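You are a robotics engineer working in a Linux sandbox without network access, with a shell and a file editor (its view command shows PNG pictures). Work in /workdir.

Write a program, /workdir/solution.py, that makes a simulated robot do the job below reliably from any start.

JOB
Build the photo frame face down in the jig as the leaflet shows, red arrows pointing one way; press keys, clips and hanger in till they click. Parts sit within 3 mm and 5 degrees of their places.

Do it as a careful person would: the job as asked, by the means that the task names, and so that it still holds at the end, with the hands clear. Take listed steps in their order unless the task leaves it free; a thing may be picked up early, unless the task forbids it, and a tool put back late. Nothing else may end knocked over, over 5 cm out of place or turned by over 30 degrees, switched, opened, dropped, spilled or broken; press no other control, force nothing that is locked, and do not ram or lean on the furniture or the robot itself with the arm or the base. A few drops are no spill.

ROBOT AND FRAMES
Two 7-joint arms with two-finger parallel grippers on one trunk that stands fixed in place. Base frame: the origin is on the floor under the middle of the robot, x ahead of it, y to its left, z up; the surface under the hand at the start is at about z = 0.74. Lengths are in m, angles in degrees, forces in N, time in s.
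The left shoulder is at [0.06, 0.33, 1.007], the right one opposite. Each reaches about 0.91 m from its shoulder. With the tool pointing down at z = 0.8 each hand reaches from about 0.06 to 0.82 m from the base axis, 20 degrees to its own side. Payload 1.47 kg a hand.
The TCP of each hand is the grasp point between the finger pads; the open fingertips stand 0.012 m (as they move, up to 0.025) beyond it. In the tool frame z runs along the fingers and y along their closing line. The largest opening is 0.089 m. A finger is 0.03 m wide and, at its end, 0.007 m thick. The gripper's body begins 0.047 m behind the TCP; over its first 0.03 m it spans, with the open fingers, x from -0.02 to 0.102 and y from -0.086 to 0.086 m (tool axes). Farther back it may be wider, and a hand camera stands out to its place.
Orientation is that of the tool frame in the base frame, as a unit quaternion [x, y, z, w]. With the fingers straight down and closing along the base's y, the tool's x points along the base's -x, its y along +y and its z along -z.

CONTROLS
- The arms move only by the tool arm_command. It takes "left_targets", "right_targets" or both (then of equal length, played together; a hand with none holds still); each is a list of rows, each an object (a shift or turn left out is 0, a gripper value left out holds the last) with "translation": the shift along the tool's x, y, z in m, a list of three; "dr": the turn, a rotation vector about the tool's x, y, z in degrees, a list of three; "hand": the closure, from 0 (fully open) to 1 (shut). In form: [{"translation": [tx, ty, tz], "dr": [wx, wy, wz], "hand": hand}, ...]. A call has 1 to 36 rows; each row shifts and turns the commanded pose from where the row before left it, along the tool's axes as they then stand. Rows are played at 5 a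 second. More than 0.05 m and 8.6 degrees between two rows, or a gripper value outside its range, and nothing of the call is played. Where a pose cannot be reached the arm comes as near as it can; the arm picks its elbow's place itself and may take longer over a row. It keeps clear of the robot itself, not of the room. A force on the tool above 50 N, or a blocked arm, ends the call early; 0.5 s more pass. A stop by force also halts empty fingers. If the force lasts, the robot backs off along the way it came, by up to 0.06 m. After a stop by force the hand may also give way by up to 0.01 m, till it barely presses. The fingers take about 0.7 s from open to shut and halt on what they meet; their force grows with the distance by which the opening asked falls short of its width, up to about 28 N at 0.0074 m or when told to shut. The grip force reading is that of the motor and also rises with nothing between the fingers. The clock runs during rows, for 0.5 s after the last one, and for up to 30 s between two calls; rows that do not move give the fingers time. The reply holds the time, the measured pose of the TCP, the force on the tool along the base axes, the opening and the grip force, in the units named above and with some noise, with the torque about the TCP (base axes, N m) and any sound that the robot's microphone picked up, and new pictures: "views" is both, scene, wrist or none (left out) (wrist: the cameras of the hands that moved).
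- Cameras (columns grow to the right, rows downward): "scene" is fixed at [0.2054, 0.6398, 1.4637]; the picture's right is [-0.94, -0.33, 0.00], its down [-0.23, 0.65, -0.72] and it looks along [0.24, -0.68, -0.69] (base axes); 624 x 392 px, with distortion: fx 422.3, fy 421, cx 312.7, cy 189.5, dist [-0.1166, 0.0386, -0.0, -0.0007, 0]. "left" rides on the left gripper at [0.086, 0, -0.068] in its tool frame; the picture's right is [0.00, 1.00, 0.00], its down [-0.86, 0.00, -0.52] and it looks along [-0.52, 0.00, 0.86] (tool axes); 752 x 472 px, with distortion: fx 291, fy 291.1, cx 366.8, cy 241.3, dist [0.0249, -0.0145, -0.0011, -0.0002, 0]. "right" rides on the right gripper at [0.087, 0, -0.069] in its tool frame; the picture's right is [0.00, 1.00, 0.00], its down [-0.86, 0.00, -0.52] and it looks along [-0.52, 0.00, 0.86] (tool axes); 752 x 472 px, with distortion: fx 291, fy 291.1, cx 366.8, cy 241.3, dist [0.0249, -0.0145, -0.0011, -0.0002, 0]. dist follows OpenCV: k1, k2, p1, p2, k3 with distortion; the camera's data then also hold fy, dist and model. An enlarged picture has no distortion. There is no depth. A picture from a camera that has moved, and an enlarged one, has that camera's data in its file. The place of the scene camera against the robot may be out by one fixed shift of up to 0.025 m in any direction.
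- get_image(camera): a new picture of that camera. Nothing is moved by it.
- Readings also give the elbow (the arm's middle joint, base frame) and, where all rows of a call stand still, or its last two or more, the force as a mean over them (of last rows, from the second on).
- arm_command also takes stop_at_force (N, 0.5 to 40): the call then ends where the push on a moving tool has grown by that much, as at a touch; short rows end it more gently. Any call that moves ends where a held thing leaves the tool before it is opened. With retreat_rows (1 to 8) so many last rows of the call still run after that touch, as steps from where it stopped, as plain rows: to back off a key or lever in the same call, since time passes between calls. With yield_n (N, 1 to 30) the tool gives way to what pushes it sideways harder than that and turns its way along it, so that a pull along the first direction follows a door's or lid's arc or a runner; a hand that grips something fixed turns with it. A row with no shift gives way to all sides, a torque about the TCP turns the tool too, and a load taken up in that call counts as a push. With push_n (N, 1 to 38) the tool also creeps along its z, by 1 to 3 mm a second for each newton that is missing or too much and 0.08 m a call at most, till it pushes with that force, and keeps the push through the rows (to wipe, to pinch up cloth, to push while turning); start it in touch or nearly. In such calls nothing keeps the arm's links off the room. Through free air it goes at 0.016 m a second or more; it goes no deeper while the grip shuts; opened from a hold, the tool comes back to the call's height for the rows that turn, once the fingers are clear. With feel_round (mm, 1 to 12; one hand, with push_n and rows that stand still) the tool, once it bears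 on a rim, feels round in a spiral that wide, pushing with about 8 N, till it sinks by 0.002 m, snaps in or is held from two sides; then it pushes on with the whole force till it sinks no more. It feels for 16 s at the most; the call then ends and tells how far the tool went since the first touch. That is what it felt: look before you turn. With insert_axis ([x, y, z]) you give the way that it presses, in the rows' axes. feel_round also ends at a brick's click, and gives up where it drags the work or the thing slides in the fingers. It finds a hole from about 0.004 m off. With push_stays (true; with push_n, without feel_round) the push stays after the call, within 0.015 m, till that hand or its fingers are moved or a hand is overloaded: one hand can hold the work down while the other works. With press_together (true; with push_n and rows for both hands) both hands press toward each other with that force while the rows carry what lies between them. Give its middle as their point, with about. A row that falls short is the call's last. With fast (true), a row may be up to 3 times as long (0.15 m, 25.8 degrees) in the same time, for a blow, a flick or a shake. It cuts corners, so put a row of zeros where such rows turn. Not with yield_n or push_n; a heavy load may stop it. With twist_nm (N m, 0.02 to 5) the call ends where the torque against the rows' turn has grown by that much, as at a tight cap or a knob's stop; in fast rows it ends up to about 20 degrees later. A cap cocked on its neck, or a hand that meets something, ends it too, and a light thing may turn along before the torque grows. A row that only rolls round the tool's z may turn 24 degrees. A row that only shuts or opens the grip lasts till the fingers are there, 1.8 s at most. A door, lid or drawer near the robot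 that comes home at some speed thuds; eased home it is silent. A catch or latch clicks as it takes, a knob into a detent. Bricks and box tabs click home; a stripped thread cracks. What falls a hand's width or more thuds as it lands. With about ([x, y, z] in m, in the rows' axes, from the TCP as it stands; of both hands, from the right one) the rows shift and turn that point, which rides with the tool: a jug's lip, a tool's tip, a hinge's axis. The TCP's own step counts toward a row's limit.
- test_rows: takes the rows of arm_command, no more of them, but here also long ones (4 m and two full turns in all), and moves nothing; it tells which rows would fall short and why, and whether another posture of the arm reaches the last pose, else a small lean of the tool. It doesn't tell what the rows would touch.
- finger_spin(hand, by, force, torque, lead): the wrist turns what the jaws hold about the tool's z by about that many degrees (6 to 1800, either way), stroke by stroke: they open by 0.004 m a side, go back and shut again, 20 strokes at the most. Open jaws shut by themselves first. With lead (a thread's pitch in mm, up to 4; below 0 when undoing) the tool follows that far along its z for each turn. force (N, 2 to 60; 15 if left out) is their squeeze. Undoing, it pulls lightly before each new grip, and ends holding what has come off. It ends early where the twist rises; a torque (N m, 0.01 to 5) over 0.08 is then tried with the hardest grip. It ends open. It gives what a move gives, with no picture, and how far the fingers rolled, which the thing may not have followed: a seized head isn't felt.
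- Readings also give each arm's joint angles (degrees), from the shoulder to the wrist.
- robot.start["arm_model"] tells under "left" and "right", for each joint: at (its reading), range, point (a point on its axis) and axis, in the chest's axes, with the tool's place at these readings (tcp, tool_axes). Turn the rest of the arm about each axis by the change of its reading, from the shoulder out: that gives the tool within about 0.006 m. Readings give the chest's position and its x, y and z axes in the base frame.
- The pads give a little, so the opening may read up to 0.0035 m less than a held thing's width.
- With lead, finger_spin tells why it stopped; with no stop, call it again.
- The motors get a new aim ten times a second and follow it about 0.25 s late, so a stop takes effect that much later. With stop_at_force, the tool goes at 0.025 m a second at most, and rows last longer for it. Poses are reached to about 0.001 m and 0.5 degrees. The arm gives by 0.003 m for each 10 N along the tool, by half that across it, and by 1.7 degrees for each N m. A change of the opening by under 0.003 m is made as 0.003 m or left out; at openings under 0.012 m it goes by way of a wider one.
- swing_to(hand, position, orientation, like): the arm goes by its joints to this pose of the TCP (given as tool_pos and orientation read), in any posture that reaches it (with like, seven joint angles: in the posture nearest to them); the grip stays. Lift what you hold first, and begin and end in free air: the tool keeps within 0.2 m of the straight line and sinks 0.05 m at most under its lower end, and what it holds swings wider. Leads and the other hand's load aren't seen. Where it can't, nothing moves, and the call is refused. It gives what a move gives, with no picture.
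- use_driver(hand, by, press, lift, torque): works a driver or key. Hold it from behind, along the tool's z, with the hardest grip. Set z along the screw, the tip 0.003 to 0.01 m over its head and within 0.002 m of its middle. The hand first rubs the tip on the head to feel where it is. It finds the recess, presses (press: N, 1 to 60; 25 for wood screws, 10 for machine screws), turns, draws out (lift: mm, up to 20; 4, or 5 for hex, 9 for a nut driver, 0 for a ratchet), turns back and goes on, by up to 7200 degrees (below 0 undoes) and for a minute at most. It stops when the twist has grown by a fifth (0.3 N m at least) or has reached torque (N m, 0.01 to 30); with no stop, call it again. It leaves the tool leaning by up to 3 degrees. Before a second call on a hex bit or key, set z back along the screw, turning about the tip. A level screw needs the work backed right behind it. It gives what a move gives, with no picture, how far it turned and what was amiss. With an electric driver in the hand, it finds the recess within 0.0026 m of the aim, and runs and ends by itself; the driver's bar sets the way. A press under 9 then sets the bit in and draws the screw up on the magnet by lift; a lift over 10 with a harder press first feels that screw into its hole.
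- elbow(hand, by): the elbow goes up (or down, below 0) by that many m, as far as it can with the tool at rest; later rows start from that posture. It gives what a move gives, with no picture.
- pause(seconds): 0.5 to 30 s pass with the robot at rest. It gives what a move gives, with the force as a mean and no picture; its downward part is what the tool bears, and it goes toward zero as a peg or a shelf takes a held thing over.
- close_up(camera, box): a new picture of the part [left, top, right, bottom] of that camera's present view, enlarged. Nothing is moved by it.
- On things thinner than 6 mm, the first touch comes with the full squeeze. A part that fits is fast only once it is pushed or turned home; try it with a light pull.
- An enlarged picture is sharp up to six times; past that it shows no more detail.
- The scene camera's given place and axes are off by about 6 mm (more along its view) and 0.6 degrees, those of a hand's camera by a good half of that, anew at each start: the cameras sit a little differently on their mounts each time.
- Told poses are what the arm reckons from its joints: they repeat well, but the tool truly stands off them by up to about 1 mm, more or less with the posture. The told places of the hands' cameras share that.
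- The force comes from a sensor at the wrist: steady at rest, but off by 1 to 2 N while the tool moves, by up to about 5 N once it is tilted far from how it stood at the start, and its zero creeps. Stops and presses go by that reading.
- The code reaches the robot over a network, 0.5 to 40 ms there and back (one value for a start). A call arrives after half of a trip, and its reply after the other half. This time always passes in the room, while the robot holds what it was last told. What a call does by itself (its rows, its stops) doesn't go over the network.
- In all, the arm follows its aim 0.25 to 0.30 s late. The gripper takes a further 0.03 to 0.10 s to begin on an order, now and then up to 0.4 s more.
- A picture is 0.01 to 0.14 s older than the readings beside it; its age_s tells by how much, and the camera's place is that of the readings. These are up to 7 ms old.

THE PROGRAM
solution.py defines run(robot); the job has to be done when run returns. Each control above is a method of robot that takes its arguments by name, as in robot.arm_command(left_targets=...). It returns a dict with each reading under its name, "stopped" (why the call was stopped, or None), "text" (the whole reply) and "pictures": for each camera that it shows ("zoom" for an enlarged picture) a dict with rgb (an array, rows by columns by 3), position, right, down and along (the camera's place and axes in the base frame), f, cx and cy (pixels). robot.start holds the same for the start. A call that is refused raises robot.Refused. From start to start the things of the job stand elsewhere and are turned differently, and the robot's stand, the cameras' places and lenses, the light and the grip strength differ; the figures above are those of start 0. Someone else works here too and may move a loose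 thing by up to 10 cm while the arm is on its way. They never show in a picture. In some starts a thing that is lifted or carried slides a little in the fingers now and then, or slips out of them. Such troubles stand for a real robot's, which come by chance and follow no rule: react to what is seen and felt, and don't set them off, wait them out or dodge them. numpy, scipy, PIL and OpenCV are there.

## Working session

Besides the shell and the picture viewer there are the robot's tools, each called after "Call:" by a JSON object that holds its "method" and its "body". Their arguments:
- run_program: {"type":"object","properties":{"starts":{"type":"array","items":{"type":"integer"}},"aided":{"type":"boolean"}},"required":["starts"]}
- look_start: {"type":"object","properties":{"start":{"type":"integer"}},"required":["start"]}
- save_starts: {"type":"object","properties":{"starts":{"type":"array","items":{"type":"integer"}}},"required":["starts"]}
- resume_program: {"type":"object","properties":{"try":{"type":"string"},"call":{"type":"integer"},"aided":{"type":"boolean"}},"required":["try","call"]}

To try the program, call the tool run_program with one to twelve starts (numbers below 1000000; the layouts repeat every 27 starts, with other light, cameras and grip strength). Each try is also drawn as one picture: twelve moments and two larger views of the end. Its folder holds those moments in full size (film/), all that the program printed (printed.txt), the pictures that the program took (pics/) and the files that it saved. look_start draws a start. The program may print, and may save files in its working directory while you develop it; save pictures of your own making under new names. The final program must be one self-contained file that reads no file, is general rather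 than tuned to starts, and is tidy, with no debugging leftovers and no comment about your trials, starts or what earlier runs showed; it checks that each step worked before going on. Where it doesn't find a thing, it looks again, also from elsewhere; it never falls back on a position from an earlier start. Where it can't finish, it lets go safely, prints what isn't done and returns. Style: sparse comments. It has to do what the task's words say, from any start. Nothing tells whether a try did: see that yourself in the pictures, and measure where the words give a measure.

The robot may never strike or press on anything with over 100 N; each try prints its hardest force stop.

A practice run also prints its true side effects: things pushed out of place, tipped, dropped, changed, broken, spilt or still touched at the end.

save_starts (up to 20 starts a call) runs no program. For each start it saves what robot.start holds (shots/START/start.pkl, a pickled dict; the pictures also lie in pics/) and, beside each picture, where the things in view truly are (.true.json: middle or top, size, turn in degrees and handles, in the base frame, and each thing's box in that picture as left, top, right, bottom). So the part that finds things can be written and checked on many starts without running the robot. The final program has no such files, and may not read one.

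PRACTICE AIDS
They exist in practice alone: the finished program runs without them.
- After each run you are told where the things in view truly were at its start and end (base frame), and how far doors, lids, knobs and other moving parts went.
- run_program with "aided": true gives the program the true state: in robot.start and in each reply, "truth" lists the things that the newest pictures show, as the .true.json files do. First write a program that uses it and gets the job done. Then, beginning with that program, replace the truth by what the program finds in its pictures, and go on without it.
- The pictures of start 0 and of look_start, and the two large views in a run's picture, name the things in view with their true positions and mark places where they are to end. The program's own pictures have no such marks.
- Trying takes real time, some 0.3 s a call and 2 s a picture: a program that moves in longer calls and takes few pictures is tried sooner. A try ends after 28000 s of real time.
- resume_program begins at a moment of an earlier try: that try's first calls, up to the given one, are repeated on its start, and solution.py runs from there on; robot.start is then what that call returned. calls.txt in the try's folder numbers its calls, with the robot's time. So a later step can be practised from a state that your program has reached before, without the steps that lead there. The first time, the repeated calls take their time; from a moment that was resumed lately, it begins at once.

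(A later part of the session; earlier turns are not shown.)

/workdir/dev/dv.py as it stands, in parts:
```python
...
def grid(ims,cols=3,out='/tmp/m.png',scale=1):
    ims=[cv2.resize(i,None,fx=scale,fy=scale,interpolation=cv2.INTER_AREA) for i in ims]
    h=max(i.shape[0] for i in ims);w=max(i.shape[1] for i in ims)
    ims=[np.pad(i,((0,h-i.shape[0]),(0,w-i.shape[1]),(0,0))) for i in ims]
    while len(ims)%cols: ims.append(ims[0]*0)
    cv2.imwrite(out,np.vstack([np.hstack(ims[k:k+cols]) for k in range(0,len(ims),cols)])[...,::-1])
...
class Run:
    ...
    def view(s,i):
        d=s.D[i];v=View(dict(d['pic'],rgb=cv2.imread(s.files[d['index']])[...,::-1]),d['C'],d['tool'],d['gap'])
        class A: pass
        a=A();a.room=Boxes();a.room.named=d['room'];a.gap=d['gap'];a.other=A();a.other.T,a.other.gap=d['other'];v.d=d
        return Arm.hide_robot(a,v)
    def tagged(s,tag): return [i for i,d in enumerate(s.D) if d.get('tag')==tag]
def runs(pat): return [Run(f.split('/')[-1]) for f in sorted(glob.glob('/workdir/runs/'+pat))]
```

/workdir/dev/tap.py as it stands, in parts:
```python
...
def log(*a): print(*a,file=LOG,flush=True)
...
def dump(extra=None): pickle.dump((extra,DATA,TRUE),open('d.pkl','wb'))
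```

Call:
{"method": "run_program", "body": {"starts": [28,29,30,31,34,35,37,38,43,47,48,49], "aided": true}}

```text
start 28: the program ran to its end; ended at 268 s after 135 calls; force stops 0; side effects: none; picture: runs/015_start28/film.png
truly, at the start (base frame, m): short frame rail middle [0.505, 0.205, 0.759], turned 0.0 degrees; long frame rail middle [0.295, 0.081, 0.75], turned 90.0 degrees; short frame rail middle [0.505, 0.277, 0.759], turned 0.0 degrees; long frame rail middle [0.505, 0.349, 0.759], turned 0.0 degrees; small glass pane middle [0.58, -0.247, 0.775], turned 0.0 degrees; mounted photo middle [0.45, -0.247, 0.775], turned 0.0 degrees; photo back middle [0.52, -0.402, 0.776], turned -90.0 degrees; bow tie key middle [0.396, 0.255, 0.755], turned -106.0 degrees; back clip middle [0.292, -0.157, 0.745], turned -178.0 degrees; bow tie key middle [0.347, 0.412, 0.746], turned 49.0 degrees; back clip middle [0.614, -0.419, 0.754], turned 125.0 degrees; bow tie key middle [0.328, 0.291, 0.755], turned 20.0 degrees; back clip middle [0.608, -0.393, 0.754], turned -77.0 degrees; bow tie key middle [0.594, 0.395, 0.755], turned -54.0 degrees; back clip middle [0.574, -0.16, 0.754], turned 130.0 degrees; toothed brass hanger middle [0.513, -0.48, 0.748], turned 124.0 degrees
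truly, at the end (base frame, m): short frame rail middle [0.505, 0.205, 0.759], turned 0.0 degrees; long frame rail middle [0.295, 0.081, 0.75], turned 90.0 degrees; short frame rail middle [0.505, 0.277, 0.759], turned 0.0 degrees; long frame rail middle [0.505, 0.349, 0.759], turned 0.0 degrees; small glass pane middle [0.58, -0.247, 0.775], turned 0.0 degrees; mounted photo middle [0.45, -0.247, 0.775], turned 0.0 degrees; photo back middle [0.52, -0.402, 0.776], turned -90.0 degrees; bow tie key middle [0.396, 0.255, 0.755], turned -106.0 degrees; back clip middle [0.292, -0.157, 0.745], turned -178.0 degrees; bow tie key middle [0.347, 0.412, 0.746], turned 49.0 degrees; back clip middle [0.614, -0.419, 0.754], turned 125.0 degrees; bow tie key middle [0.328, 0.291, 0.755], turned 20.0 degrees; back clip middle [0.608, -0.393, 0.754], turned -77.0 degrees; bow tie key middle [0.594, 0.395, 0.755], turned -54.0 degrees; back clip middle [0.574, -0.16, 0.754], turned 130.0 degrees; toothed brass hanger middle [0.513, -0.48, 0.748], turned 124.0 degrees

start 29: the program ran to its end; ended at 277 s after 135 calls; force stops 0; side effects: keepsake holder was pushed out of place; picture: runs/015_start29/film.png
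truly, at the start (base frame, m): short frame rail middle [0.455, 0.155, 0.759], turned 0.0 degrees; long frame rail middle [0.455, 0.083, 0.759], turned 0.0 degrees; short frame rail middle [0.52, 0.218, 0.759], turned 173.0 degrees; long frame rail middle [0.412, 0.364, 0.759], turned 130.0 degrees; small glass pane middle [0.53, -0.297, 0.775], turned 0.0 degrees; mounted photo middle [0.4, -0.297, 0.775], turned 0.0 degrees; photo back middle [0.47, -0.452, 0.776], turned -90.0 degrees; bow tie key middle [0.336, 0.136, 0.755], turned -129.0 degrees; back clip middle [0.258, -0.034, 0.746], turned -180.0 degrees; bow tie key middle [0.267, 0.36, 0.745], turned -9.0 degrees; back clip middle [0.37, -0.451, 0.754], turned -58.0 degrees; bow tie key middle [0.253, 0.267, 0.746], turned 113.0 degrees; back clip middle [0.434, -0.208, 0.754], turned -96.0 degrees; bow tie key middle [0.337, 0.238, 0.755], turned 15.0 degrees; toothed brass hanger middle [0.247, -0.205, 0.744], turned -125.0 degrees; joining jig middle [0.445, -0.082, 0.76], turned -90.0 degrees
truly, at the end (base frame, m): short frame rail middle [0.455, 0.155, 0.759], turned 0.0 degrees; long frame rail middle [0.455, 0.083, 0.759], turned 0.0 degrees; short frame rail middle [0.52, 0.218, 0.759], turned 173.0 degrees; long frame rail middle [0.315, 0.438, 0.759], turned 177.0 degrees; small glass pane middle [0.53, -0.297, 0.775], turned 0.0 degrees; mounted photo middle [0.4, -0.297, 0.775], turned 0.0 degrees; photo back middle [0.47, -0.452, 0.776], turned -90.0 degrees; bow tie key middle [0.336, 0.136, 0.755], turned -129.0 degrees; back clip middle [0.258, -0.034, 0.746], turned -180.0 degrees; bow tie key middle [0.267, 0.36, 0.745], turned -9.0 degrees; back clip middle [0.37, -0.451, 0.754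], turned -58.0 degrees; bow tie key middle [0.253, 0.267, 0.746], turned 113.0 degrees; back clip middle [0.434, -0.208, 0.754], turned -96.0 degrees; bow tie key middle [0.337, 0.238, 0.755], turned 15.0 degrees; back clip middle [0.281, -0.488, 0.754], turned -137.0 degrees; toothed brass hanger middle [0.247, -0.205, 0.744], turned -125.0 degrees

start 30: the program ran to its end; ended at 259 s after 129 calls; force stops 0; side effects: none; picture: runs/015_start30/film.png
truly, at the start (base frame, m): short frame rail middle [0.605, 0.205, 0.759], turned 0.0 degrees; long frame rail middle [0.605, 0.133, 0.759], turned 0.0 degrees; short frame rail middle [0.605, 0.277, 0.759], turned 0.0 degrees; long frame rail middle [0.638, 0.391, 0.759], turned 179.0 degrees; small glass pane middle [0.68, -0.247, 0.775], turned 0.0 degrees; mounted photo middle [0.55, -0.247, 0.775], turned 0.0 degrees; photo back middle [0.62, -0.402, 0.776], turned -90.0 degrees; bow tie key middle [0.495, 0.257, 0.755], turned 106.0 degrees; back clip middle [0.383, -0.41, 0.745], turned 68.0 degrees; bow tie key middle [0.4, 0.111, 0.746], turned -116.0 degrees; back clip middle [0.471, -0.475, 0.741], turned -105.0 degrees; bow tie key middle [0.686, 0.332, 0.755], turned -81.0 degrees; back clip middle [0.718, -0.415, 0.754], turned 30.0 degrees; bow tie key middle [0.744, 0.135, 0.755], turned -61.0 degrees; back clip middle [0.515, -0.377, 0.754], turned -42.0 degrees; toothed brass hanger middle [0.402, -0.143, 0.75], turned -166.0 degrees
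truly, at the end (base frame, m): short frame rail middle [0.605, 0.205, 0.759], turned 0.0 degrees; long frame rail middle [0.605, 0.133, 0.759], turned 0.0 degrees; short frame rail middle [0.605, 0.277, 0.759], turned 0.0 degrees; long frame rail middle [0.638, 0.391, 0.759], turned 179.0 degrees; small glass pane middle [0.68, -0.247, 0.775], turned 0.0 degrees; mounted photo middle [0.55, -0.247, 0.775], turned 0.0 degrees; photo back middle [0.62, -0.402, 0.776], turned -90.0 degrees; bow tie key middle [0.495, 0.257, 0.755], turned 106.0 degrees; bow tie key middle [0.4, 0.111, 0.746], turned -116.0 degrees; back clip middle [0.471, -0.475, 0.741], turned -105.0 degrees; bow tie key middle [0.686, 0.332, 0.755], turned -81.0 degrees; back clip middle [0.718, -0.415, 0.754], turned 30.0 degrees; bow tie key middle [0.744, 0.135, 0.755], turned -61.0 degrees; back clip middle [0.515, -0.377, 0.754], turned -42.0 degrees; toothed brass hanger middle [0.402, -0.143, 0.75], turned -166.0 degrees; photo frame job board middle [0.58, -0.032, 0.757], turned -90.0 degrees

start 31: the program ran to its end; ended at 249 s after 132 calls; force stops 0; side effects: none; picture: runs/015_start31/film.png
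truly, at the start (base frame, m): short frame rail middle [0.655, 0.255, 0.759], turned 0.0 degrees; long frame rail middle [0.655, 0.183, 0.759], turned 0.0 degrees; short frame rail middle [0.615, 0.322, 0.759], turned 11.0 degrees; long frame rail middle [0.548, 0.433, 0.759], turned -172.0 degrees; small glass pane middle [0.73, -0.197, 0.775], turned 0.0 degrees; mounted photo middle [0.6, -0.197, 0.775], turned 0.0 degrees; photo back middle [0.67, -0.352, 0.776], turned -90.0 degrees; bow tie key middle [0.453, 0.13, 0.745], turned -77.0 degrees; back clip middle [0.538, -0.306, 0.754], turned -25.0 degrees; bow tie key middle [0.48, 0.191, 0.755], turned 60.0 degrees; back clip middle [0.453, 0.016, 0.745], turned -65.0 degrees; bow tie key middle [0.518, 0.254, 0.755], turned 127.0 degrees; back clip middle [0.561, -0.398, 0.754], turned -63.0 degrees; bow tie key middle [0.765, 0.236, 0.755], turned -144.0 degrees; back clip middle [0.453, -0.072, 0.748], turned 166.0 degrees; toothed brass hanger middle [0.667, -0.234, 0.754], turned 76.0 degrees
truly, at the end (base frame, m): short frame rail middle [0.656, 0.259, 0.759], turned 0.0 degrees; long frame rail middle [0.655, 0.183, 0.759], turned 0.0 degrees; short frame rail middle [0.615, 0.322, 0.759], turned 11.0 degrees; long frame rail middle [0.548, 0.433, 0.759], turned -172.0 degrees; small glass pane middle [0.73, -0.197, 0.775], turned 0.0 degrees; mounted photo middle [0.6, -0.197, 0.775], turned 0.0 degrees; photo back middle [0.67, -0.352, 0.776], turned -90.0 degrees; bow tie key middle [0.453, 0.13, 0.745], turned -77.0 degrees; back clip middle [0.538, -0.306, 0.754], turned -25.0 degrees; bow tie key middle [0.48, 0.191, 0.755], turned 60.0 degrees; back clip middle [0.453, 0.016, 0.745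], turned -65.0 degrees; bow tie key middle [0.518, 0.254, 0.755], turned 127.0 degrees; back clip middle [0.561, -0.398, 0.754], turned -63.0 degrees; bow tie key middle [0.765, 0.236, 0.755], turned -144.0 degrees; back clip middle [0.453, -0.072, 0.748], turned 166.0 degrees; toothed brass hanger middle [0.667, -0.234, 0.754], turned 76.0 degrees

start 34: the program ran to its end; ended at 260 s after 130 calls; force stops 0; side effects: none; picture: runs/015_start34/film.png
truly, at the start (base frame, m): short frame rail middle [0.655, 0.255, 0.759], turned 0.0 degrees; long frame rail middle [0.606, 0.186, 0.759], turned 1.0 degrees; short frame rail middle [0.676, 0.325, 0.759], turned 9.0 degrees; long frame rail middle [0.655, 0.399, 0.759], turned 0.0 degrees; small glass pane middle [0.73, -0.197, 0.775], turned 0.0 degrees; mounted photo middle [0.6, -0.197, 0.775], turned 0.0 degrees; photo back middle [0.67, -0.352, 0.776], turned -90.0 degrees; bow tie key middle [0.472, 0.358, 0.755], turned 13.0 degrees; back clip middle [0.762, -0.316, 0.754], turned 54.0 degrees; bow tie key middle [0.569, 0.462, 0.745], turned -178.0 degrees; back clip middle [0.664, -0.105, 0.754], turned 76.0 degrees; bow tie key middle [0.472, 0.166, 0.755], turned -19.0 degrees; back clip middle [0.56, -0.312, 0.754], turned 57.0 degrees; bow tie key middle [0.542, 0.318, 0.755], turned 138.0 degrees; back clip middle [0.433, -0.409, 0.745], turned 173.0 degrees; toothed brass hanger middle [0.487, -0.417, 0.752], turned 87.0 degrees
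truly, at the end (base frame, m): short frame rail middle [0.655, 0.255, 0.759], turned 0.0 degrees; long frame rail middle [0.606, 0.186, 0.759], turned 1.0 degrees; short frame rail middle [0.676, 0.325, 0.759], turned 9.0 degrees; long frame rail middle [0.655, 0.399, 0.759], turned 0.0 degrees; small glass pane middle [0.73, -0.197, 0.775], turned 0.0 degrees; mounted photo middle [0.6, -0.197, 0.775], turned 0.0 degrees; photo back middle [0.67, -0.352, 0.776], turned -90.0 degrees; bow tie key middle [0.472, 0.358, 0.755], turned 13.0 degrees; back clip middle [0.762, -0.316, 0.754], turned 54.0 degrees; bow tie key middle [0.569, 0.462, 0.745], turned -178.0 degrees; back clip middle [0.664, -0.105, 0.754], turned 76.0 degrees; bow tie key middle [0.472, 0.166, 0.755], turned -19.0 degrees; back clip middle [0.56, -0.312, 0.754], turned 57.0 degrees; bow tie key middle [0.542, 0.318, 0.755], turned 138.0 degrees; back clip middle [0.433, -0.409, 0.745], turned 173.0 degrees; toothed brass hanger middle [0.487, -0.417, 0.752], turned 87.0 degrees

start 35: the program ran to its end; ended at 219 s after 123 calls; force stops 0; side effects: none; picture: runs/015_start35/film.png
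truly, at the start (base frame, m): short frame rail middle [0.455, 0.105, 0.759], turned 0.0 degrees; long frame rail middle [0.352, 0.038, 0.759], turned 176.0 degrees; short frame rail middle [0.339, 0.172, 0.759], turned 5.0 degrees; long frame rail middle [0.455, 0.249, 0.759], turned 0.0 degrees; small glass pane middle [0.53, -0.347, 0.775], turned 0.0 degrees; mounted photo middle [0.4, -0.347, 0.775], turned 0.0 degrees; photo back middle [0.47, -0.502, 0.776], turned -90.0 degrees; bow tie key middle [0.25, 0.238, 0.745], turned 76.0 degrees; back clip middle [0.285, -0.067, 0.754], turned -15.0 degrees; bow tie key middle [0.495, 0.31, 0.746], turned 57.0 degrees; back clip middle [0.235, -0.52, 0.745], turned 104.0 degrees; bow tie key middle [0.338, 0.112, 0.755], turned -28.0 degrees; back clip middle [0.247, -0.369, 0.748], turned 156.0 degrees; bow tie key middle [0.503, 0.206, 0.755], turned -88.0 degrees; back clip middle [0.272, -0.158, 0.754], turned 28.0 degrees; toothed brass hanger middle [0.414, -0.577, 0.744], turned -180.0 degrees
truly, at the end (base frame, m): short frame rail middle [0.455, 0.105, 0.759], turned 0.0 degrees; long frame rail middle [0.352, 0.038, 0.759], turned 176.0 degrees; short frame rail middle [0.339, 0.172, 0.759], turned 5.0 degrees; long frame rail middle [0.455, 0.249, 0.759], turned 0.0 degrees; small glass pane middle [0.53, -0.347, 0.775], turned 0.0 degrees; mounted photo middle [0.4, -0.347, 0.775], turned 0.0 degrees; photo back middle [0.47, -0.502, 0.776], turned -90.0 degrees; bow tie key middle [0.25, 0.238, 0.745], turned 76.0 degrees; back clip middle [0.285, -0.067, 0.754], turned -15.0 degrees; bow tie key middle [0.495, 0.31, 0.746], turned 57.0 degrees; back clip middle [0.235, -0.52, 0.745], turned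 104.0 degrees; bow tie key middle [0.338, 0.112, 0.755], turned -28.0 degrees; back clip middle [0.247, -0.369, 0.748], turned 156.0 degrees; bow tie key middle [0.446, 0.184, 0.755], turned -89.0 degrees; back clip middle [0.272, -0.158, 0.754], turned 28.0 degrees; toothed brass hanger middle [0.414, -0.577, 0.744], turned -180.0 degrees

start 37: the program ran to its end; ended at 260 s after 133 calls; force stops 0; side effects: none; picture: runs/015_start37/film.png
truly, at the start (base frame, m): short frame rail middle [0.505, 0.155, 0.759], turned 0.0 degrees; long frame rail middle [0.505, 0.083, 0.759], turned 0.0 degrees; short frame rail middle [0.463, 0.234, 0.759], turned -178.0 degrees; long frame rail middle [0.571, 0.311, 0.759], turned 4.0 degrees; small glass pane middle [0.58, -0.297, 0.775], turned 0.0 degrees; mounted photo middle [0.45, -0.297, 0.775], turned 0.0 degrees; photo back middle [0.52, -0.452, 0.776], turned -90.0 degrees; bow tie key middle [0.425, 0.364, 0.748], turned 173.0 degrees; back clip middle [0.303, 0.04, 0.745], turned -154.0 degrees; bow tie key middle [0.609, 0.216, 0.755], turned 42.0 degrees; back clip middle [0.295, -0.362, 0.748], turned 118.0 degrees; bow tie key middle [0.299, 0.342, 0.746], turned 2.0 degrees; back clip middle [0.328, -0.183, 0.754], turned 1.0 degrees; bow tie key middle [0.415, 0.308, 0.755], turned -132.0 degrees; back clip middle [0.418, -0.466, 0.754], turned -136.0 degrees; toothed brass hanger middle [0.418, -0.53, 0.745], turned -14.0 degrees
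truly, at the end (base frame, m): short frame rail middle [0.505, 0.155, 0.759], turned 0.0 degrees; long frame rail middle [0.505, 0.083, 0.759], turned 0.0 degrees; short frame rail middle [0.463, 0.234, 0.759], turned -178.0 degrees; long frame rail middle [0.571, 0.311, 0.759], turned 4.0 degrees; small glass pane middle [0.58, -0.297, 0.775], turned 0.0 degrees; mounted photo middle [0.45, -0.297, 0.775], turned 0.0 degrees; photo back middle [0.52, -0.452, 0.776], turned -90.0 degrees; bow tie key middle [0.425, 0.364, 0.748], turned 173.0 degrees; back clip middle [0.303, 0.04, 0.745], turned -154.0 degrees; bow tie key middle [0.609, 0.216, 0.755], turned 42.0 degrees; back clip middle [0.295, -0.362, 0.748], turned 118.0 degrees; bow tie key middle [0.299, 0.342, 0.746], turned 2.0 degrees; back clip middle [0.328, -0.183, 0.754], turned 1.0 degrees; bow tie key middle [0.415, 0.308, 0.755], turned -132.0 degrees; back clip middle [0.418, -0.466, 0.754], turned -136.0 degrees; toothed brass hanger middle [0.418, -0.53, 0.745], turned -14.0 degrees

start 38: the program ran to its end; ended at 235 s after 127 calls; force stops 0; side effects: none; picture: runs/015_start38/film.png
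truly, at the start (base frame, m): short frame rail middle [0.505, 0.205, 0.759], turned 0.0 degrees; long frame rail middle [0.505, 0.133, 0.759], turned 0.0 degrees; short frame rail middle [0.505, 0.277, 0.759], turned 0.0 degrees; long frame rail middle [0.505, 0.349, 0.759], turned 0.0 degrees; small glass pane middle [0.58, -0.247, 0.775], turned 0.0 degrees; mounted photo middle [0.45, -0.247, 0.775], turned 0.0 degrees; photo back middle [0.52, -0.402, 0.776], turned -90.0 degrees; bow tie key middle [0.499, 0.413, 0.746], turned 76.0 degrees; back clip middle [0.304, -0.379, 0.745], turned -162.0 degrees; bow tie key middle [0.395, 0.262, 0.755], turned -167.0 degrees; back clip middle [0.287, -0.213, 0.745], turned 72.0 degrees; bow tie key middle [0.316, -0.017, 0.755], turned 48.0 degrees; back clip middle [0.409, -0.363, 0.754], turned 94.0 degrees; bow tie key middle [0.337, 0.337, 0.755], turned -83.0 degrees; back clip middle [0.567, -0.492, 0.745], turned 56.0 degrees; toothed brass hanger middle [0.465, -0.478, 0.745], turned 13.0 degrees
truly, at the end (base frame, m): short frame rail middle [0.505, 0.205, 0.759], turned 0.0 degrees; long frame rail middle [0.505, 0.133, 0.759], turned 0.0 degrees; short frame rail middle [0.505, 0.277, 0.759], turned 0.0 degrees; long frame rail middle [0.505, 0.349, 0.759], turned 0.0 degrees; small glass pane middle [0.58, -0.247, 0.775], turned 0.0 degrees; mounted photo middle [0.45, -0.247, 0.775], turned 0.0 degrees; photo back middle [0.52, -0.402, 0.776], turned -90.0 degrees; bow tie key middle [0.499, 0.413, 0.746], turned 76.0 degrees; back clip middle [0.304, -0.379, 0.745], turned -162.0 degrees; bow tie key middle [0.395, 0.262, 0.755], turned -167.0 degrees; back clip middle [0.287, -0.213, 0.745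], turned 72.0 degrees; bow tie key middle [0.316, -0.017, 0.755], turned 48.0 degrees; back clip middle [0.409, -0.363, 0.754], turned 94.0 degrees; bow tie key middle [0.368, 0.281, 0.755], turned -76.0 degrees; back clip middle [0.567, -0.492, 0.745], turned 56.0 degrees; toothed brass hanger middle [0.465, -0.478, 0.745], turned 13.0 degrees

start 43: the program ran to its end; ended at 243 s after 123 calls; force stops 0; side effects: none; picture: runs/015_start43/film.png
truly, at the start (base frame, m): short frame rail middle [0.605, 0.205, 0.759], turned 0.0 degrees; long frame rail middle [0.605, 0.133, 0.759], turned 0.0 degrees; short frame rail middle [0.605, 0.277, 0.759], turned 0.0 degrees; long frame rail middle [0.657, 0.407, 0.759], turned -142.0 degrees; small glass pane middle [0.68, -0.247, 0.775], turned 0.0 degrees; mounted photo middle [0.55, -0.247, 0.775], turned 0.0 degrees; photo back middle [0.62, -0.402, 0.776], turned -90.0 degrees; bow tie key middle [0.496, 0.383, 0.755], turned 102.0 degrees; back clip middle [0.42, -0.203, 0.754], turned -2.0 degrees; bow tie key middle [0.452, 0.349, 0.755], turned -176.0 degrees; back clip middle [0.42, -0.345, 0.754], turned 5.0 degrees; bow tie key middle [0.452, 0.103, 0.755], turned -134.0 degrees; back clip middle [0.781, -0.323, 0.745], turned 89.0 degrees; bow tie key middle [0.534, 0.091, 0.755], turned -2.0 degrees; back clip middle [0.762, -0.188, 0.745], turned -97.0 degrees; toothed brass hanger middle [0.465, -0.152, 0.753], turned -29.0 degrees
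truly, at the end (base frame, m): short frame rail middle [0.605, 0.205, 0.759], turned 0.0 degrees; long frame rail middle [0.605, 0.133, 0.759], turned 0.0 degrees; short frame rail middle [0.605, 0.277, 0.759], turned 0.0 degrees; long frame rail middle [0.657, 0.407, 0.759], turned -142.0 degrees; small glass pane middle [0.68, -0.247, 0.775], turned 0.0 degrees; mounted photo middle [0.55, -0.247, 0.775], turned 0.0 degrees; photo back middle [0.62, -0.402, 0.776], turned -90.0 degrees; bow tie key middle [0.496, 0.383, 0.755], turned 102.0 degrees; back clip middle [0.42, -0.203, 0.754], turned -2.0 degrees; bow tie key middle [0.452, 0.349, 0.755], turned -176.0 degrees; back clip middle [0.42, -0.345, 0.754], turned 5.0 degrees; bow tie key middle [0.452, 0.103, 0.755], turned -134.0 degrees; back clip middle [0.781, -0.323, 0.745], turned 89.0 degrees; bow tie key middle [0.534, 0.091, 0.755], turned -2.0 degrees; back clip middle [0.762, -0.188, 0.745], turned -97.0 degrees; toothed brass hanger middle [0.465, -0.152, 0.753], turned -29.0 degrees

start 47: the program ran to its end; ended at 274 s after 133 calls; force stops 0; side effects: none; picture: runs/015_start47/film.png
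truly, at the start (base frame, m): short frame rail middle [0.405, 0.205, 0.759], turned 0.0 degrees; long frame rail middle [0.405, 0.133, 0.759], turned 0.0 degrees; short frame rail middle [0.405, 0.277, 0.759], turned 0.0 degrees; long frame rail middle [0.475, 0.364, 0.759], turned -164.0 degrees; small glass pane middle [0.48, -0.247, 0.775], turned 0.0 degrees; mounted photo middle [0.35, -0.247, 0.775], turned 0.0 degrees; photo back middle [0.42, -0.402, 0.776], turned -90.0 degrees; bow tie key middle [0.32, 0.346, 0.755], turned -63.0 degrees; back clip middle [0.341, -0.472, 0.748], turned -92.0 degrees; bow tie key middle [0.189, 0.177, 0.745], turned -144.0 degrees; back clip middle [0.204, -0.068, 0.745], turned -58.0 degrees; bow tie key middle [0.296, 0.275, 0.755], turned -120.0 degrees; back clip middle [0.179, -0.433, 0.745], turned 69.0 degrees; bow tie key middle [0.444, 0.092, 0.755], turned -178.0 degrees; back clip middle [0.291, -0.399, 0.754], turned -143.0 degrees; toothed brass hanger middle [0.255, -0.412, 0.761], turned -90.0 degrees
truly, at the end (base frame, m): short frame rail middle [0.454, 0.184, 0.759], turned 0.0 degrees; long frame rail middle [0.405, 0.133, 0.759], turned 0.0 degrees; short frame rail middle [0.405, 0.277, 0.759], turned 0.0 degrees; long frame rail middle [0.475, 0.364, 0.759], turned -164.0 degrees; small glass pane middle [0.48, -0.247, 0.775], turned 0.0 degrees; mounted photo middle [0.35, -0.247, 0.775], turned 0.0 degrees; photo back middle [0.42, -0.402, 0.776], turned -90.0 degrees; bow tie key middle [0.32, 0.346, 0.755], turned -63.0 degrees; back clip middle [0.341, -0.472, 0.748], turned -92.0 degrees; bow tie key middle [0.189, 0.177, 0.745], turned -144.0 degrees; back clip middle [0.204, -0.068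, 0.745], turned -58.0 degrees; bow tie key middle [0.296, 0.275, 0.755], turned -120.0 degrees; back clip middle [0.179, -0.433, 0.745], turned 69.0 degrees; bow tie key middle [0.444, 0.092, 0.755], turned -179.0 degrees; back clip middle [0.291, -0.399, 0.754], turned -143.0 degrees; toothed brass hanger middle [0.255, -0.412, 0.761], turned -90.0 degrees

start 48: the program ran to its end; ended at 275 s after 137 calls; force stops 0; side effects: none; picture: runs/015_start48/film.png
truly, at the start (base frame, m): short frame rail middle [0.505, 0.205, 0.759], turned 0.0 degrees; long frame rail middle [0.505, 0.133, 0.759], turned 0.0 degrees; short frame rail middle [0.505, 0.277, 0.759], turned 0.0 degrees; long frame rail middle [0.477, 0.414, 0.752], turned -180.0 degrees; small glass pane middle [0.58, -0.247, 0.775], turned 0.0 degrees; mounted photo middle [0.45, -0.247, 0.775], turned 0.0 degrees; photo back middle [0.52, -0.402, 0.776], turned -90.0 degrees; bow tie key middle [0.322, 0.011, 0.755], turned 101.0 degrees; back clip middle [0.421, -0.336, 0.754], turned 32.0 degrees; bow tie key middle [0.305, 0.274, 0.746], turned 20.0 degrees; back clip middle [0.353, -0.173, 0.76], turned -8.0 degrees; bow tie key middle [0.349, 0.183, 0.755], turned -98.0 degrees; back clip middle [0.66, -0.315, 0.745], turned 118.0 degrees; bow tie key middle [0.63, 0.234, 0.755], turned 55.0 degrees; back clip middle [0.416, -0.452, 0.754], turned 34.0 degrees; toothed brass hanger middle [0.566, -0.151, 0.754], turned 5.0 degrees
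truly, at the end (base frame, m): short frame rail middle [0.505, 0.205, 0.759], turned 0.0 degrees; long frame rail middle [0.505, 0.133, 0.759], turned 0.0 degrees; short frame rail middle [0.505, 0.277, 0.759], turned 0.0 degrees; long frame rail middle [0.477, 0.414, 0.752], turned -180.0 degrees; small glass pane middle [0.58, -0.247, 0.775], turned 0.0 degrees; mounted photo middle [0.45, -0.247, 0.775], turned 0.0 degrees; photo back middle [0.52, -0.402, 0.776], turned -90.0 degrees; bow tie key middle [0.322, 0.011, 0.755], turned 101.0 degrees; back clip middle [0.421, -0.336, 0.754], turned 32.0 degrees; bow tie key middle [0.305, 0.274, 0.746], turned 20.0 degrees; back clip middle [0.353, -0.173, 0.76], turned -8.0 degrees; bow tie key middle [0.349, 0.183, 0.755], turned -98.0 degrees; bow tie key middle [0.63, 0.234, 0.755], turned 55.0 degrees; toothed brass hanger middle [0.566, -0.151, 0.754], turned 5.0 degrees; joining jig middle [0.495, -0.032, 0.76], turned -90.0 degrees; photo frame job board middle [0.48, -0.032, 0.757], turned -90.0 degrees

start 49: the program ran to its end; ended at 257 s after 130 calls; force stops 0; side effects: none; picture: runs/015_start49/film.png
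truly, at the start (base frame, m): short frame rail middle [0.655, 0.255, 0.759], turned 0.0 degrees; long frame rail middle [0.672, 0.177, 0.759], turned -16.0 degrees; short frame rail middle [0.655, 0.327, 0.759], turned 0.0 degrees; long frame rail middle [0.678, 0.4, 0.759], turned -6.0 degrees; small glass pane middle [0.73, -0.197, 0.775], turned 0.0 degrees; mounted photo middle [0.6, -0.197, 0.775], turned 0.0 degrees; photo back middle [0.67, -0.352, 0.776], turned -90.0 degrees; bow tie key middle [0.489, 0.36, 0.755], turned 80.0 degrees; back clip middle [0.54, -0.155, 0.754], turned 171.0 degrees; bow tie key middle [0.512, 0.166, 0.755], turned 27.0 degrees; back clip middle [0.458, -0.359, 0.75], turned -177.0 degrees; bow tie key middle [0.515, 0.46, 0.748], turned -163.0 degrees; back clip middle [0.441, -0.111, 0.745], turned 178.0 degrees; bow tie key middle [0.494, 0.216, 0.755], turned -7.0 degrees; back clip middle [0.665, -0.193, 0.754], turned -142.0 degrees; toothed brass hanger middle [0.453, -0.059, 0.745], turned 81.0 degrees
truly, at the end (base frame, m): short frame rail middle [0.655, 0.255, 0.759], turned 0.0 degrees; long frame rail middle [0.672, 0.177, 0.759], turned -16.0 degrees; short frame rail middle [0.655, 0.327, 0.759], turned 0.0 degrees; long frame rail middle [0.678, 0.4, 0.759], turned -6.0 degrees; small glass pane middle [0.73, -0.197, 0.775], turned 0.0 degrees; mounted photo middle [0.6, -0.197, 0.775], turned 0.0 degrees; photo back middle [0.67, -0.352, 0.776], turned -90.0 degrees; bow tie key middle [0.536, 0.282, 0.755], turned 82.0 degrees; back clip middle [0.54, -0.155, 0.754], turned 171.0 degrees; bow tie key middle [0.512, 0.166, 0.755], turned 27.0 degrees; bow tie key middle [0.515, 0.46, 0.748], turned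 -163.0 degrees; back clip middle [0.441, -0.111, 0.745], turned 178.0 degrees; bow tie key middle [0.494, 0.216, 0.755], turned -7.0 degrees; back clip middle [0.665, -0.193, 0.754], turned -142.0 degrees; toothed brass hanger middle [0.453, -0.059, 0.745], turned 81.0 degrees; photo frame job board middle [0.63, 0.018, 0.757], turned -90.0 degrees
```

```bash
cd /workdir
grep -v '^[01]\.' runs/015*/log.txt | cut -c1-250 | head -30; cd dev; cat > t2.py <<'E'
from dv import *
r=Run('015_start29')
for i,d in enumerate(r.D[:24]):
    print(i,d['call'],d['arm'],d.get('tag'),d['tool'][:3,3].round(3).tolist(),[(t['centre'],t['yaw']) for t in r.true[d['index']] if ('long' in t['name'] and t['centre'][1]>.3) or 'keeps' in t['name']])
E
python3 t2.py
```

```text
runs/015_start29/log.txt:no view [0.25 0.27 0.75] [ 0.55 -0.16 -0.82]
runs/015_start35/log.txt:no view [ 0.24 -0.37  0.75] [ 0.57  0.04 -0.82]
runs/015_start43/log.txt:no view [ 0.78 -0.32  0.74] [-0.56  0.13 -0.82]
runs/015_start43/log.txt:no view [ 0.76 -0.19  0.75] [-0.57 -0.02 -0.82]
0 6 left over [0.55, 0.043, 1.144] [([0.412, 0.364, 0.759], 130.0)]
1 12 right None [0.415, -0.082, 0.808] [([0.412, 0.364, 0.759], 130.0)]
2 13 right None [0.415, -0.082, 0.808] [([0.412, 0.364, 0.759], 130.0)]
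3 17 left None [0.414, -0.082, 0.808] [([0.412, 0.364, 0.759], 130.0)]
4 18 left None [0.414, -0.082, 0.808] [([0.412, 0.364, 0.759], 130.0)]
5 21 left survey [0.361, -0.016, 0.991] [([0.412, 0.364, 0.759], 130.0)]
6 24 left survey [0.571, -0.016, 0.992] [([0.412, 0.364, 0.759], 130.0)]
7 27 left survey [0.571, 0.295, 0.992] [([0.412, 0.364, 0.759], 130.0), ([0.283, 0.438, 0.75], -90.0)]
8 30 left survey [0.361, 0.295, 0.992] [([0.412, 0.364, 0.759], 130.0), ([0.283, 0.438, 0.75], -90.0)]
9 33 left part [0.371, 0.204, 0.818] [([0.412, 0.364, 0.759], 130.0), ([0.283, 0.438, 0.75], -90.0)]
10 37 left part [0.405, 0.181, 0.81] [([0.412, 0.364, 0.759], 130.0)]
11 41 left part [0.346, 0.134, 0.811] [([0.412, 0.364, 0.759], 130.0)]
12 44 left part [0.299, 0.425, 0.808] [([0.412, 0.364, 0.759], 130.0), ([0.283, 0.438, 0.75], -90.0)]
13 48 left part [0.35, 0.361, 0.799] [([0.384, 0.401, 0.759], 157.0), ([0.277, 0.438, 0.75], -93.0)]
14 51 left part [0.277, 0.376, 0.797] [([0.315, 0.438, 0.759], 177.0), ([0.231, 0.462, 0.751], -135.0)]
15 55 left part [0.315, 0.312, 0.81] [([0.315, 0.438, 0.759], 177.0), ([0.231, 0.462, 0.751], -135.0)]
16 59 left part [0.333, 0.276, 0.805] [([0.315, 0.438, 0.759], 177.0), ([0.231, 0.462, 0.751], -135.0)]
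17 63 left part [0.396, 0.279, 0.817] [([0.315, 0.438, 0.759], 177.0), ([0.231, 0.462, 0.751], -135.0)]
18 67 left part [0.358, 0.251, 0.805] [([0.315, 0.438, 0.759], 177.0), ([0.231, 0.462, 0.751], -135.0)]
19 71 left part [0.345, 0.225, 0.809] [([0.315, 0.438, 0.759], 177.0), ([0.231, 0.462, 0.751], -135.0)]
20 75 right survey [0.511, -0.453, 1.0] [([0.315, 0.438, 0.759], 177.0), ([0.282, 0.547, 0.75], -121.0)]
21 78 right survey [0.301, -0.453, 1.0] [([0.315, 0.438, 0.759], 177.0)]
22 81 right part [0.265, -0.103, 0.817] [([0.315, 0.438, 0.759], 177.0)]
23 84 right part [0.261, -0.032, 0.81] [([0.315, 0.438, 0.759], 177.0)]
```

View /workdir/runs/015_start29/film.png

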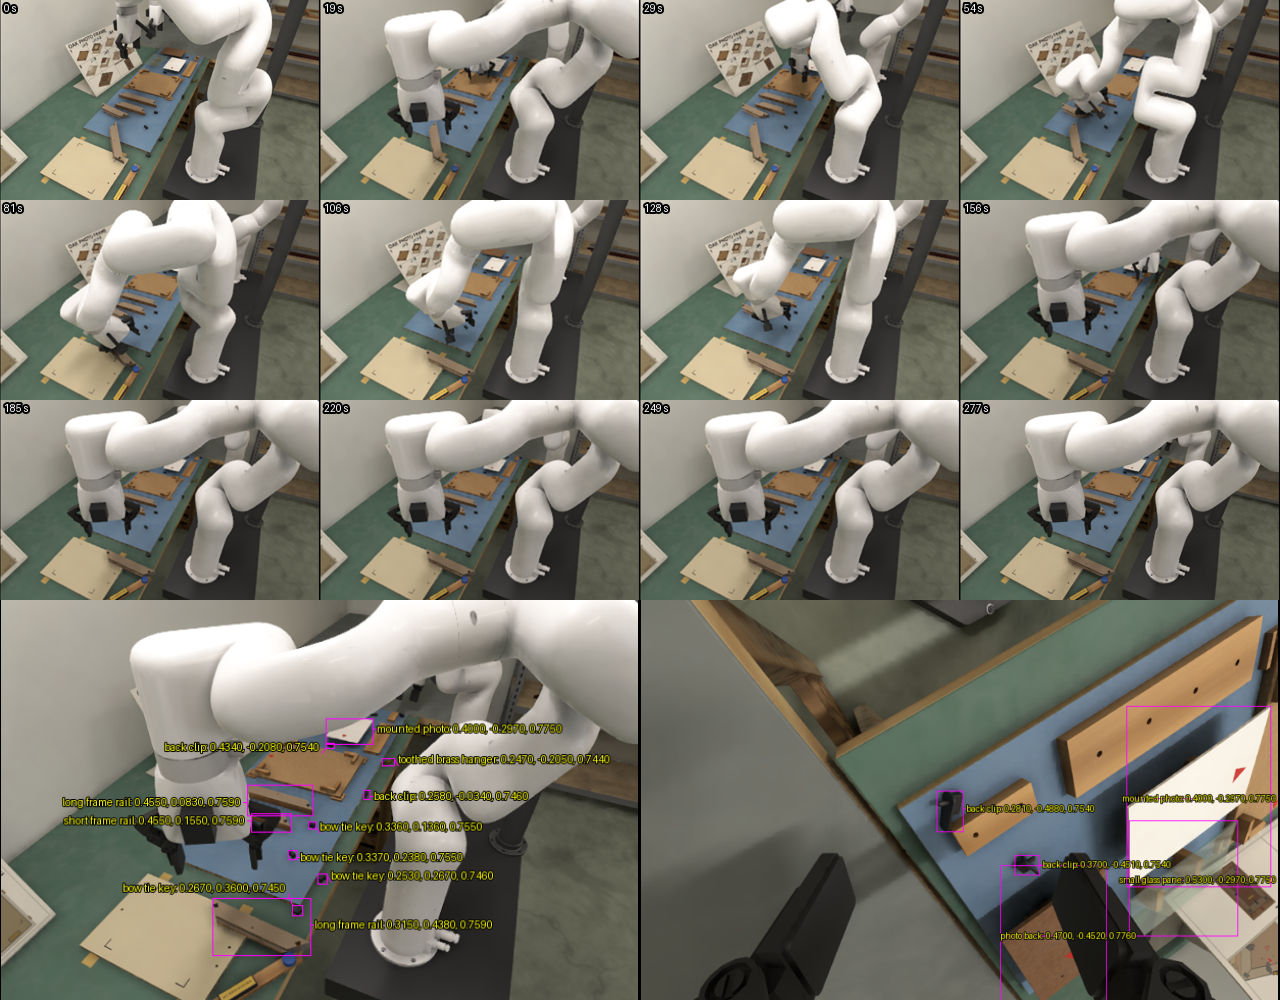

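```bash
cd /workdir; cd dev; cat > t2.py <<'E'
from dv import *
R=runs('015*')
grid([r.view(0).rgb for r in R],4,scale=.6)
r=R[7];q=R[9]
grid([r.view(i).rgb for i in r.tagged('survey')]+[q.view(i).rgb for i in q.tagged('survey')],4,'/tmp/m2.png',scale=.6)
E
python3 t2.py
```

```text
(no output)
```

View /tmp/m.png

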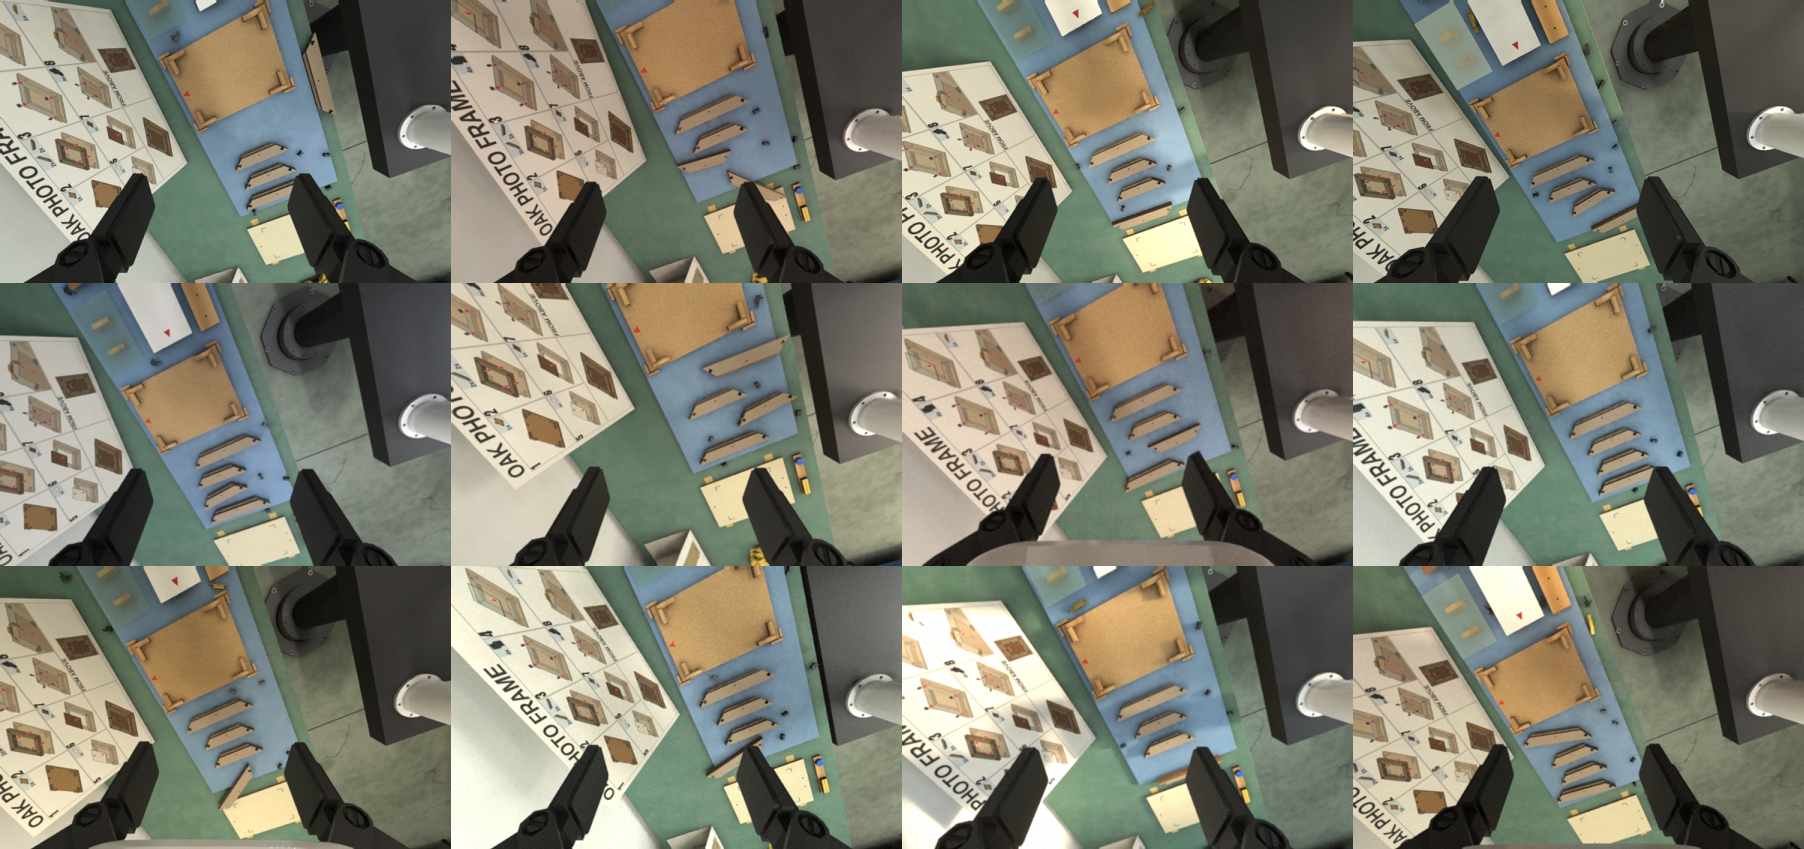

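View /tmp/m2.png

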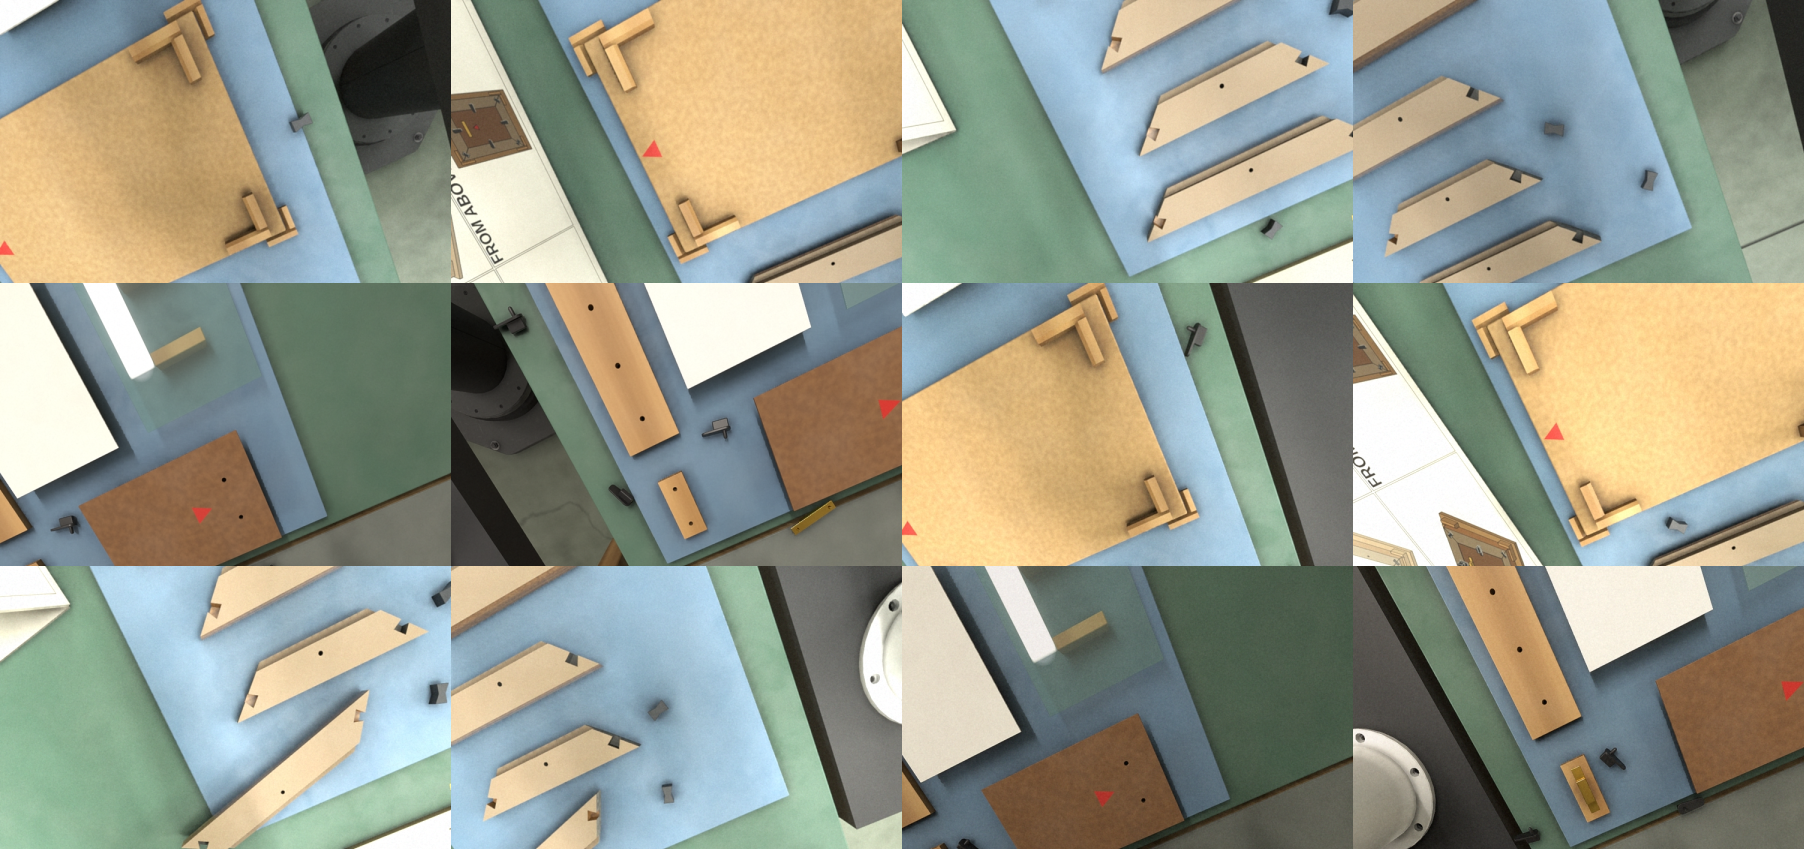

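```bash
cd /workdir/dev; cat > t2.py <<'E'
from dv import *
ims=[]
for r in runs('015*'):
    I=r.tagged('part')
    for n,i in enumerate(I):
        t=r.D[i]['truth']
        if ('hang' in t['name']) or ('key' in t['name'] and n%5==0) or ('clip' in t['name'] and n%4==0):
            im=cv2.resize(r.view(i).rgb[:,110:-110],(168,149),interpolation=cv2.INTER_AREA);cv2.putText(im,f"{r.name[-2:]}:{i} t{t['tilt']}",(2,11),0,.4,(255,0,0));ims.append(im)
grid(ims[:99],11)
E
python3 t2.py
```

```text
(no output)
```

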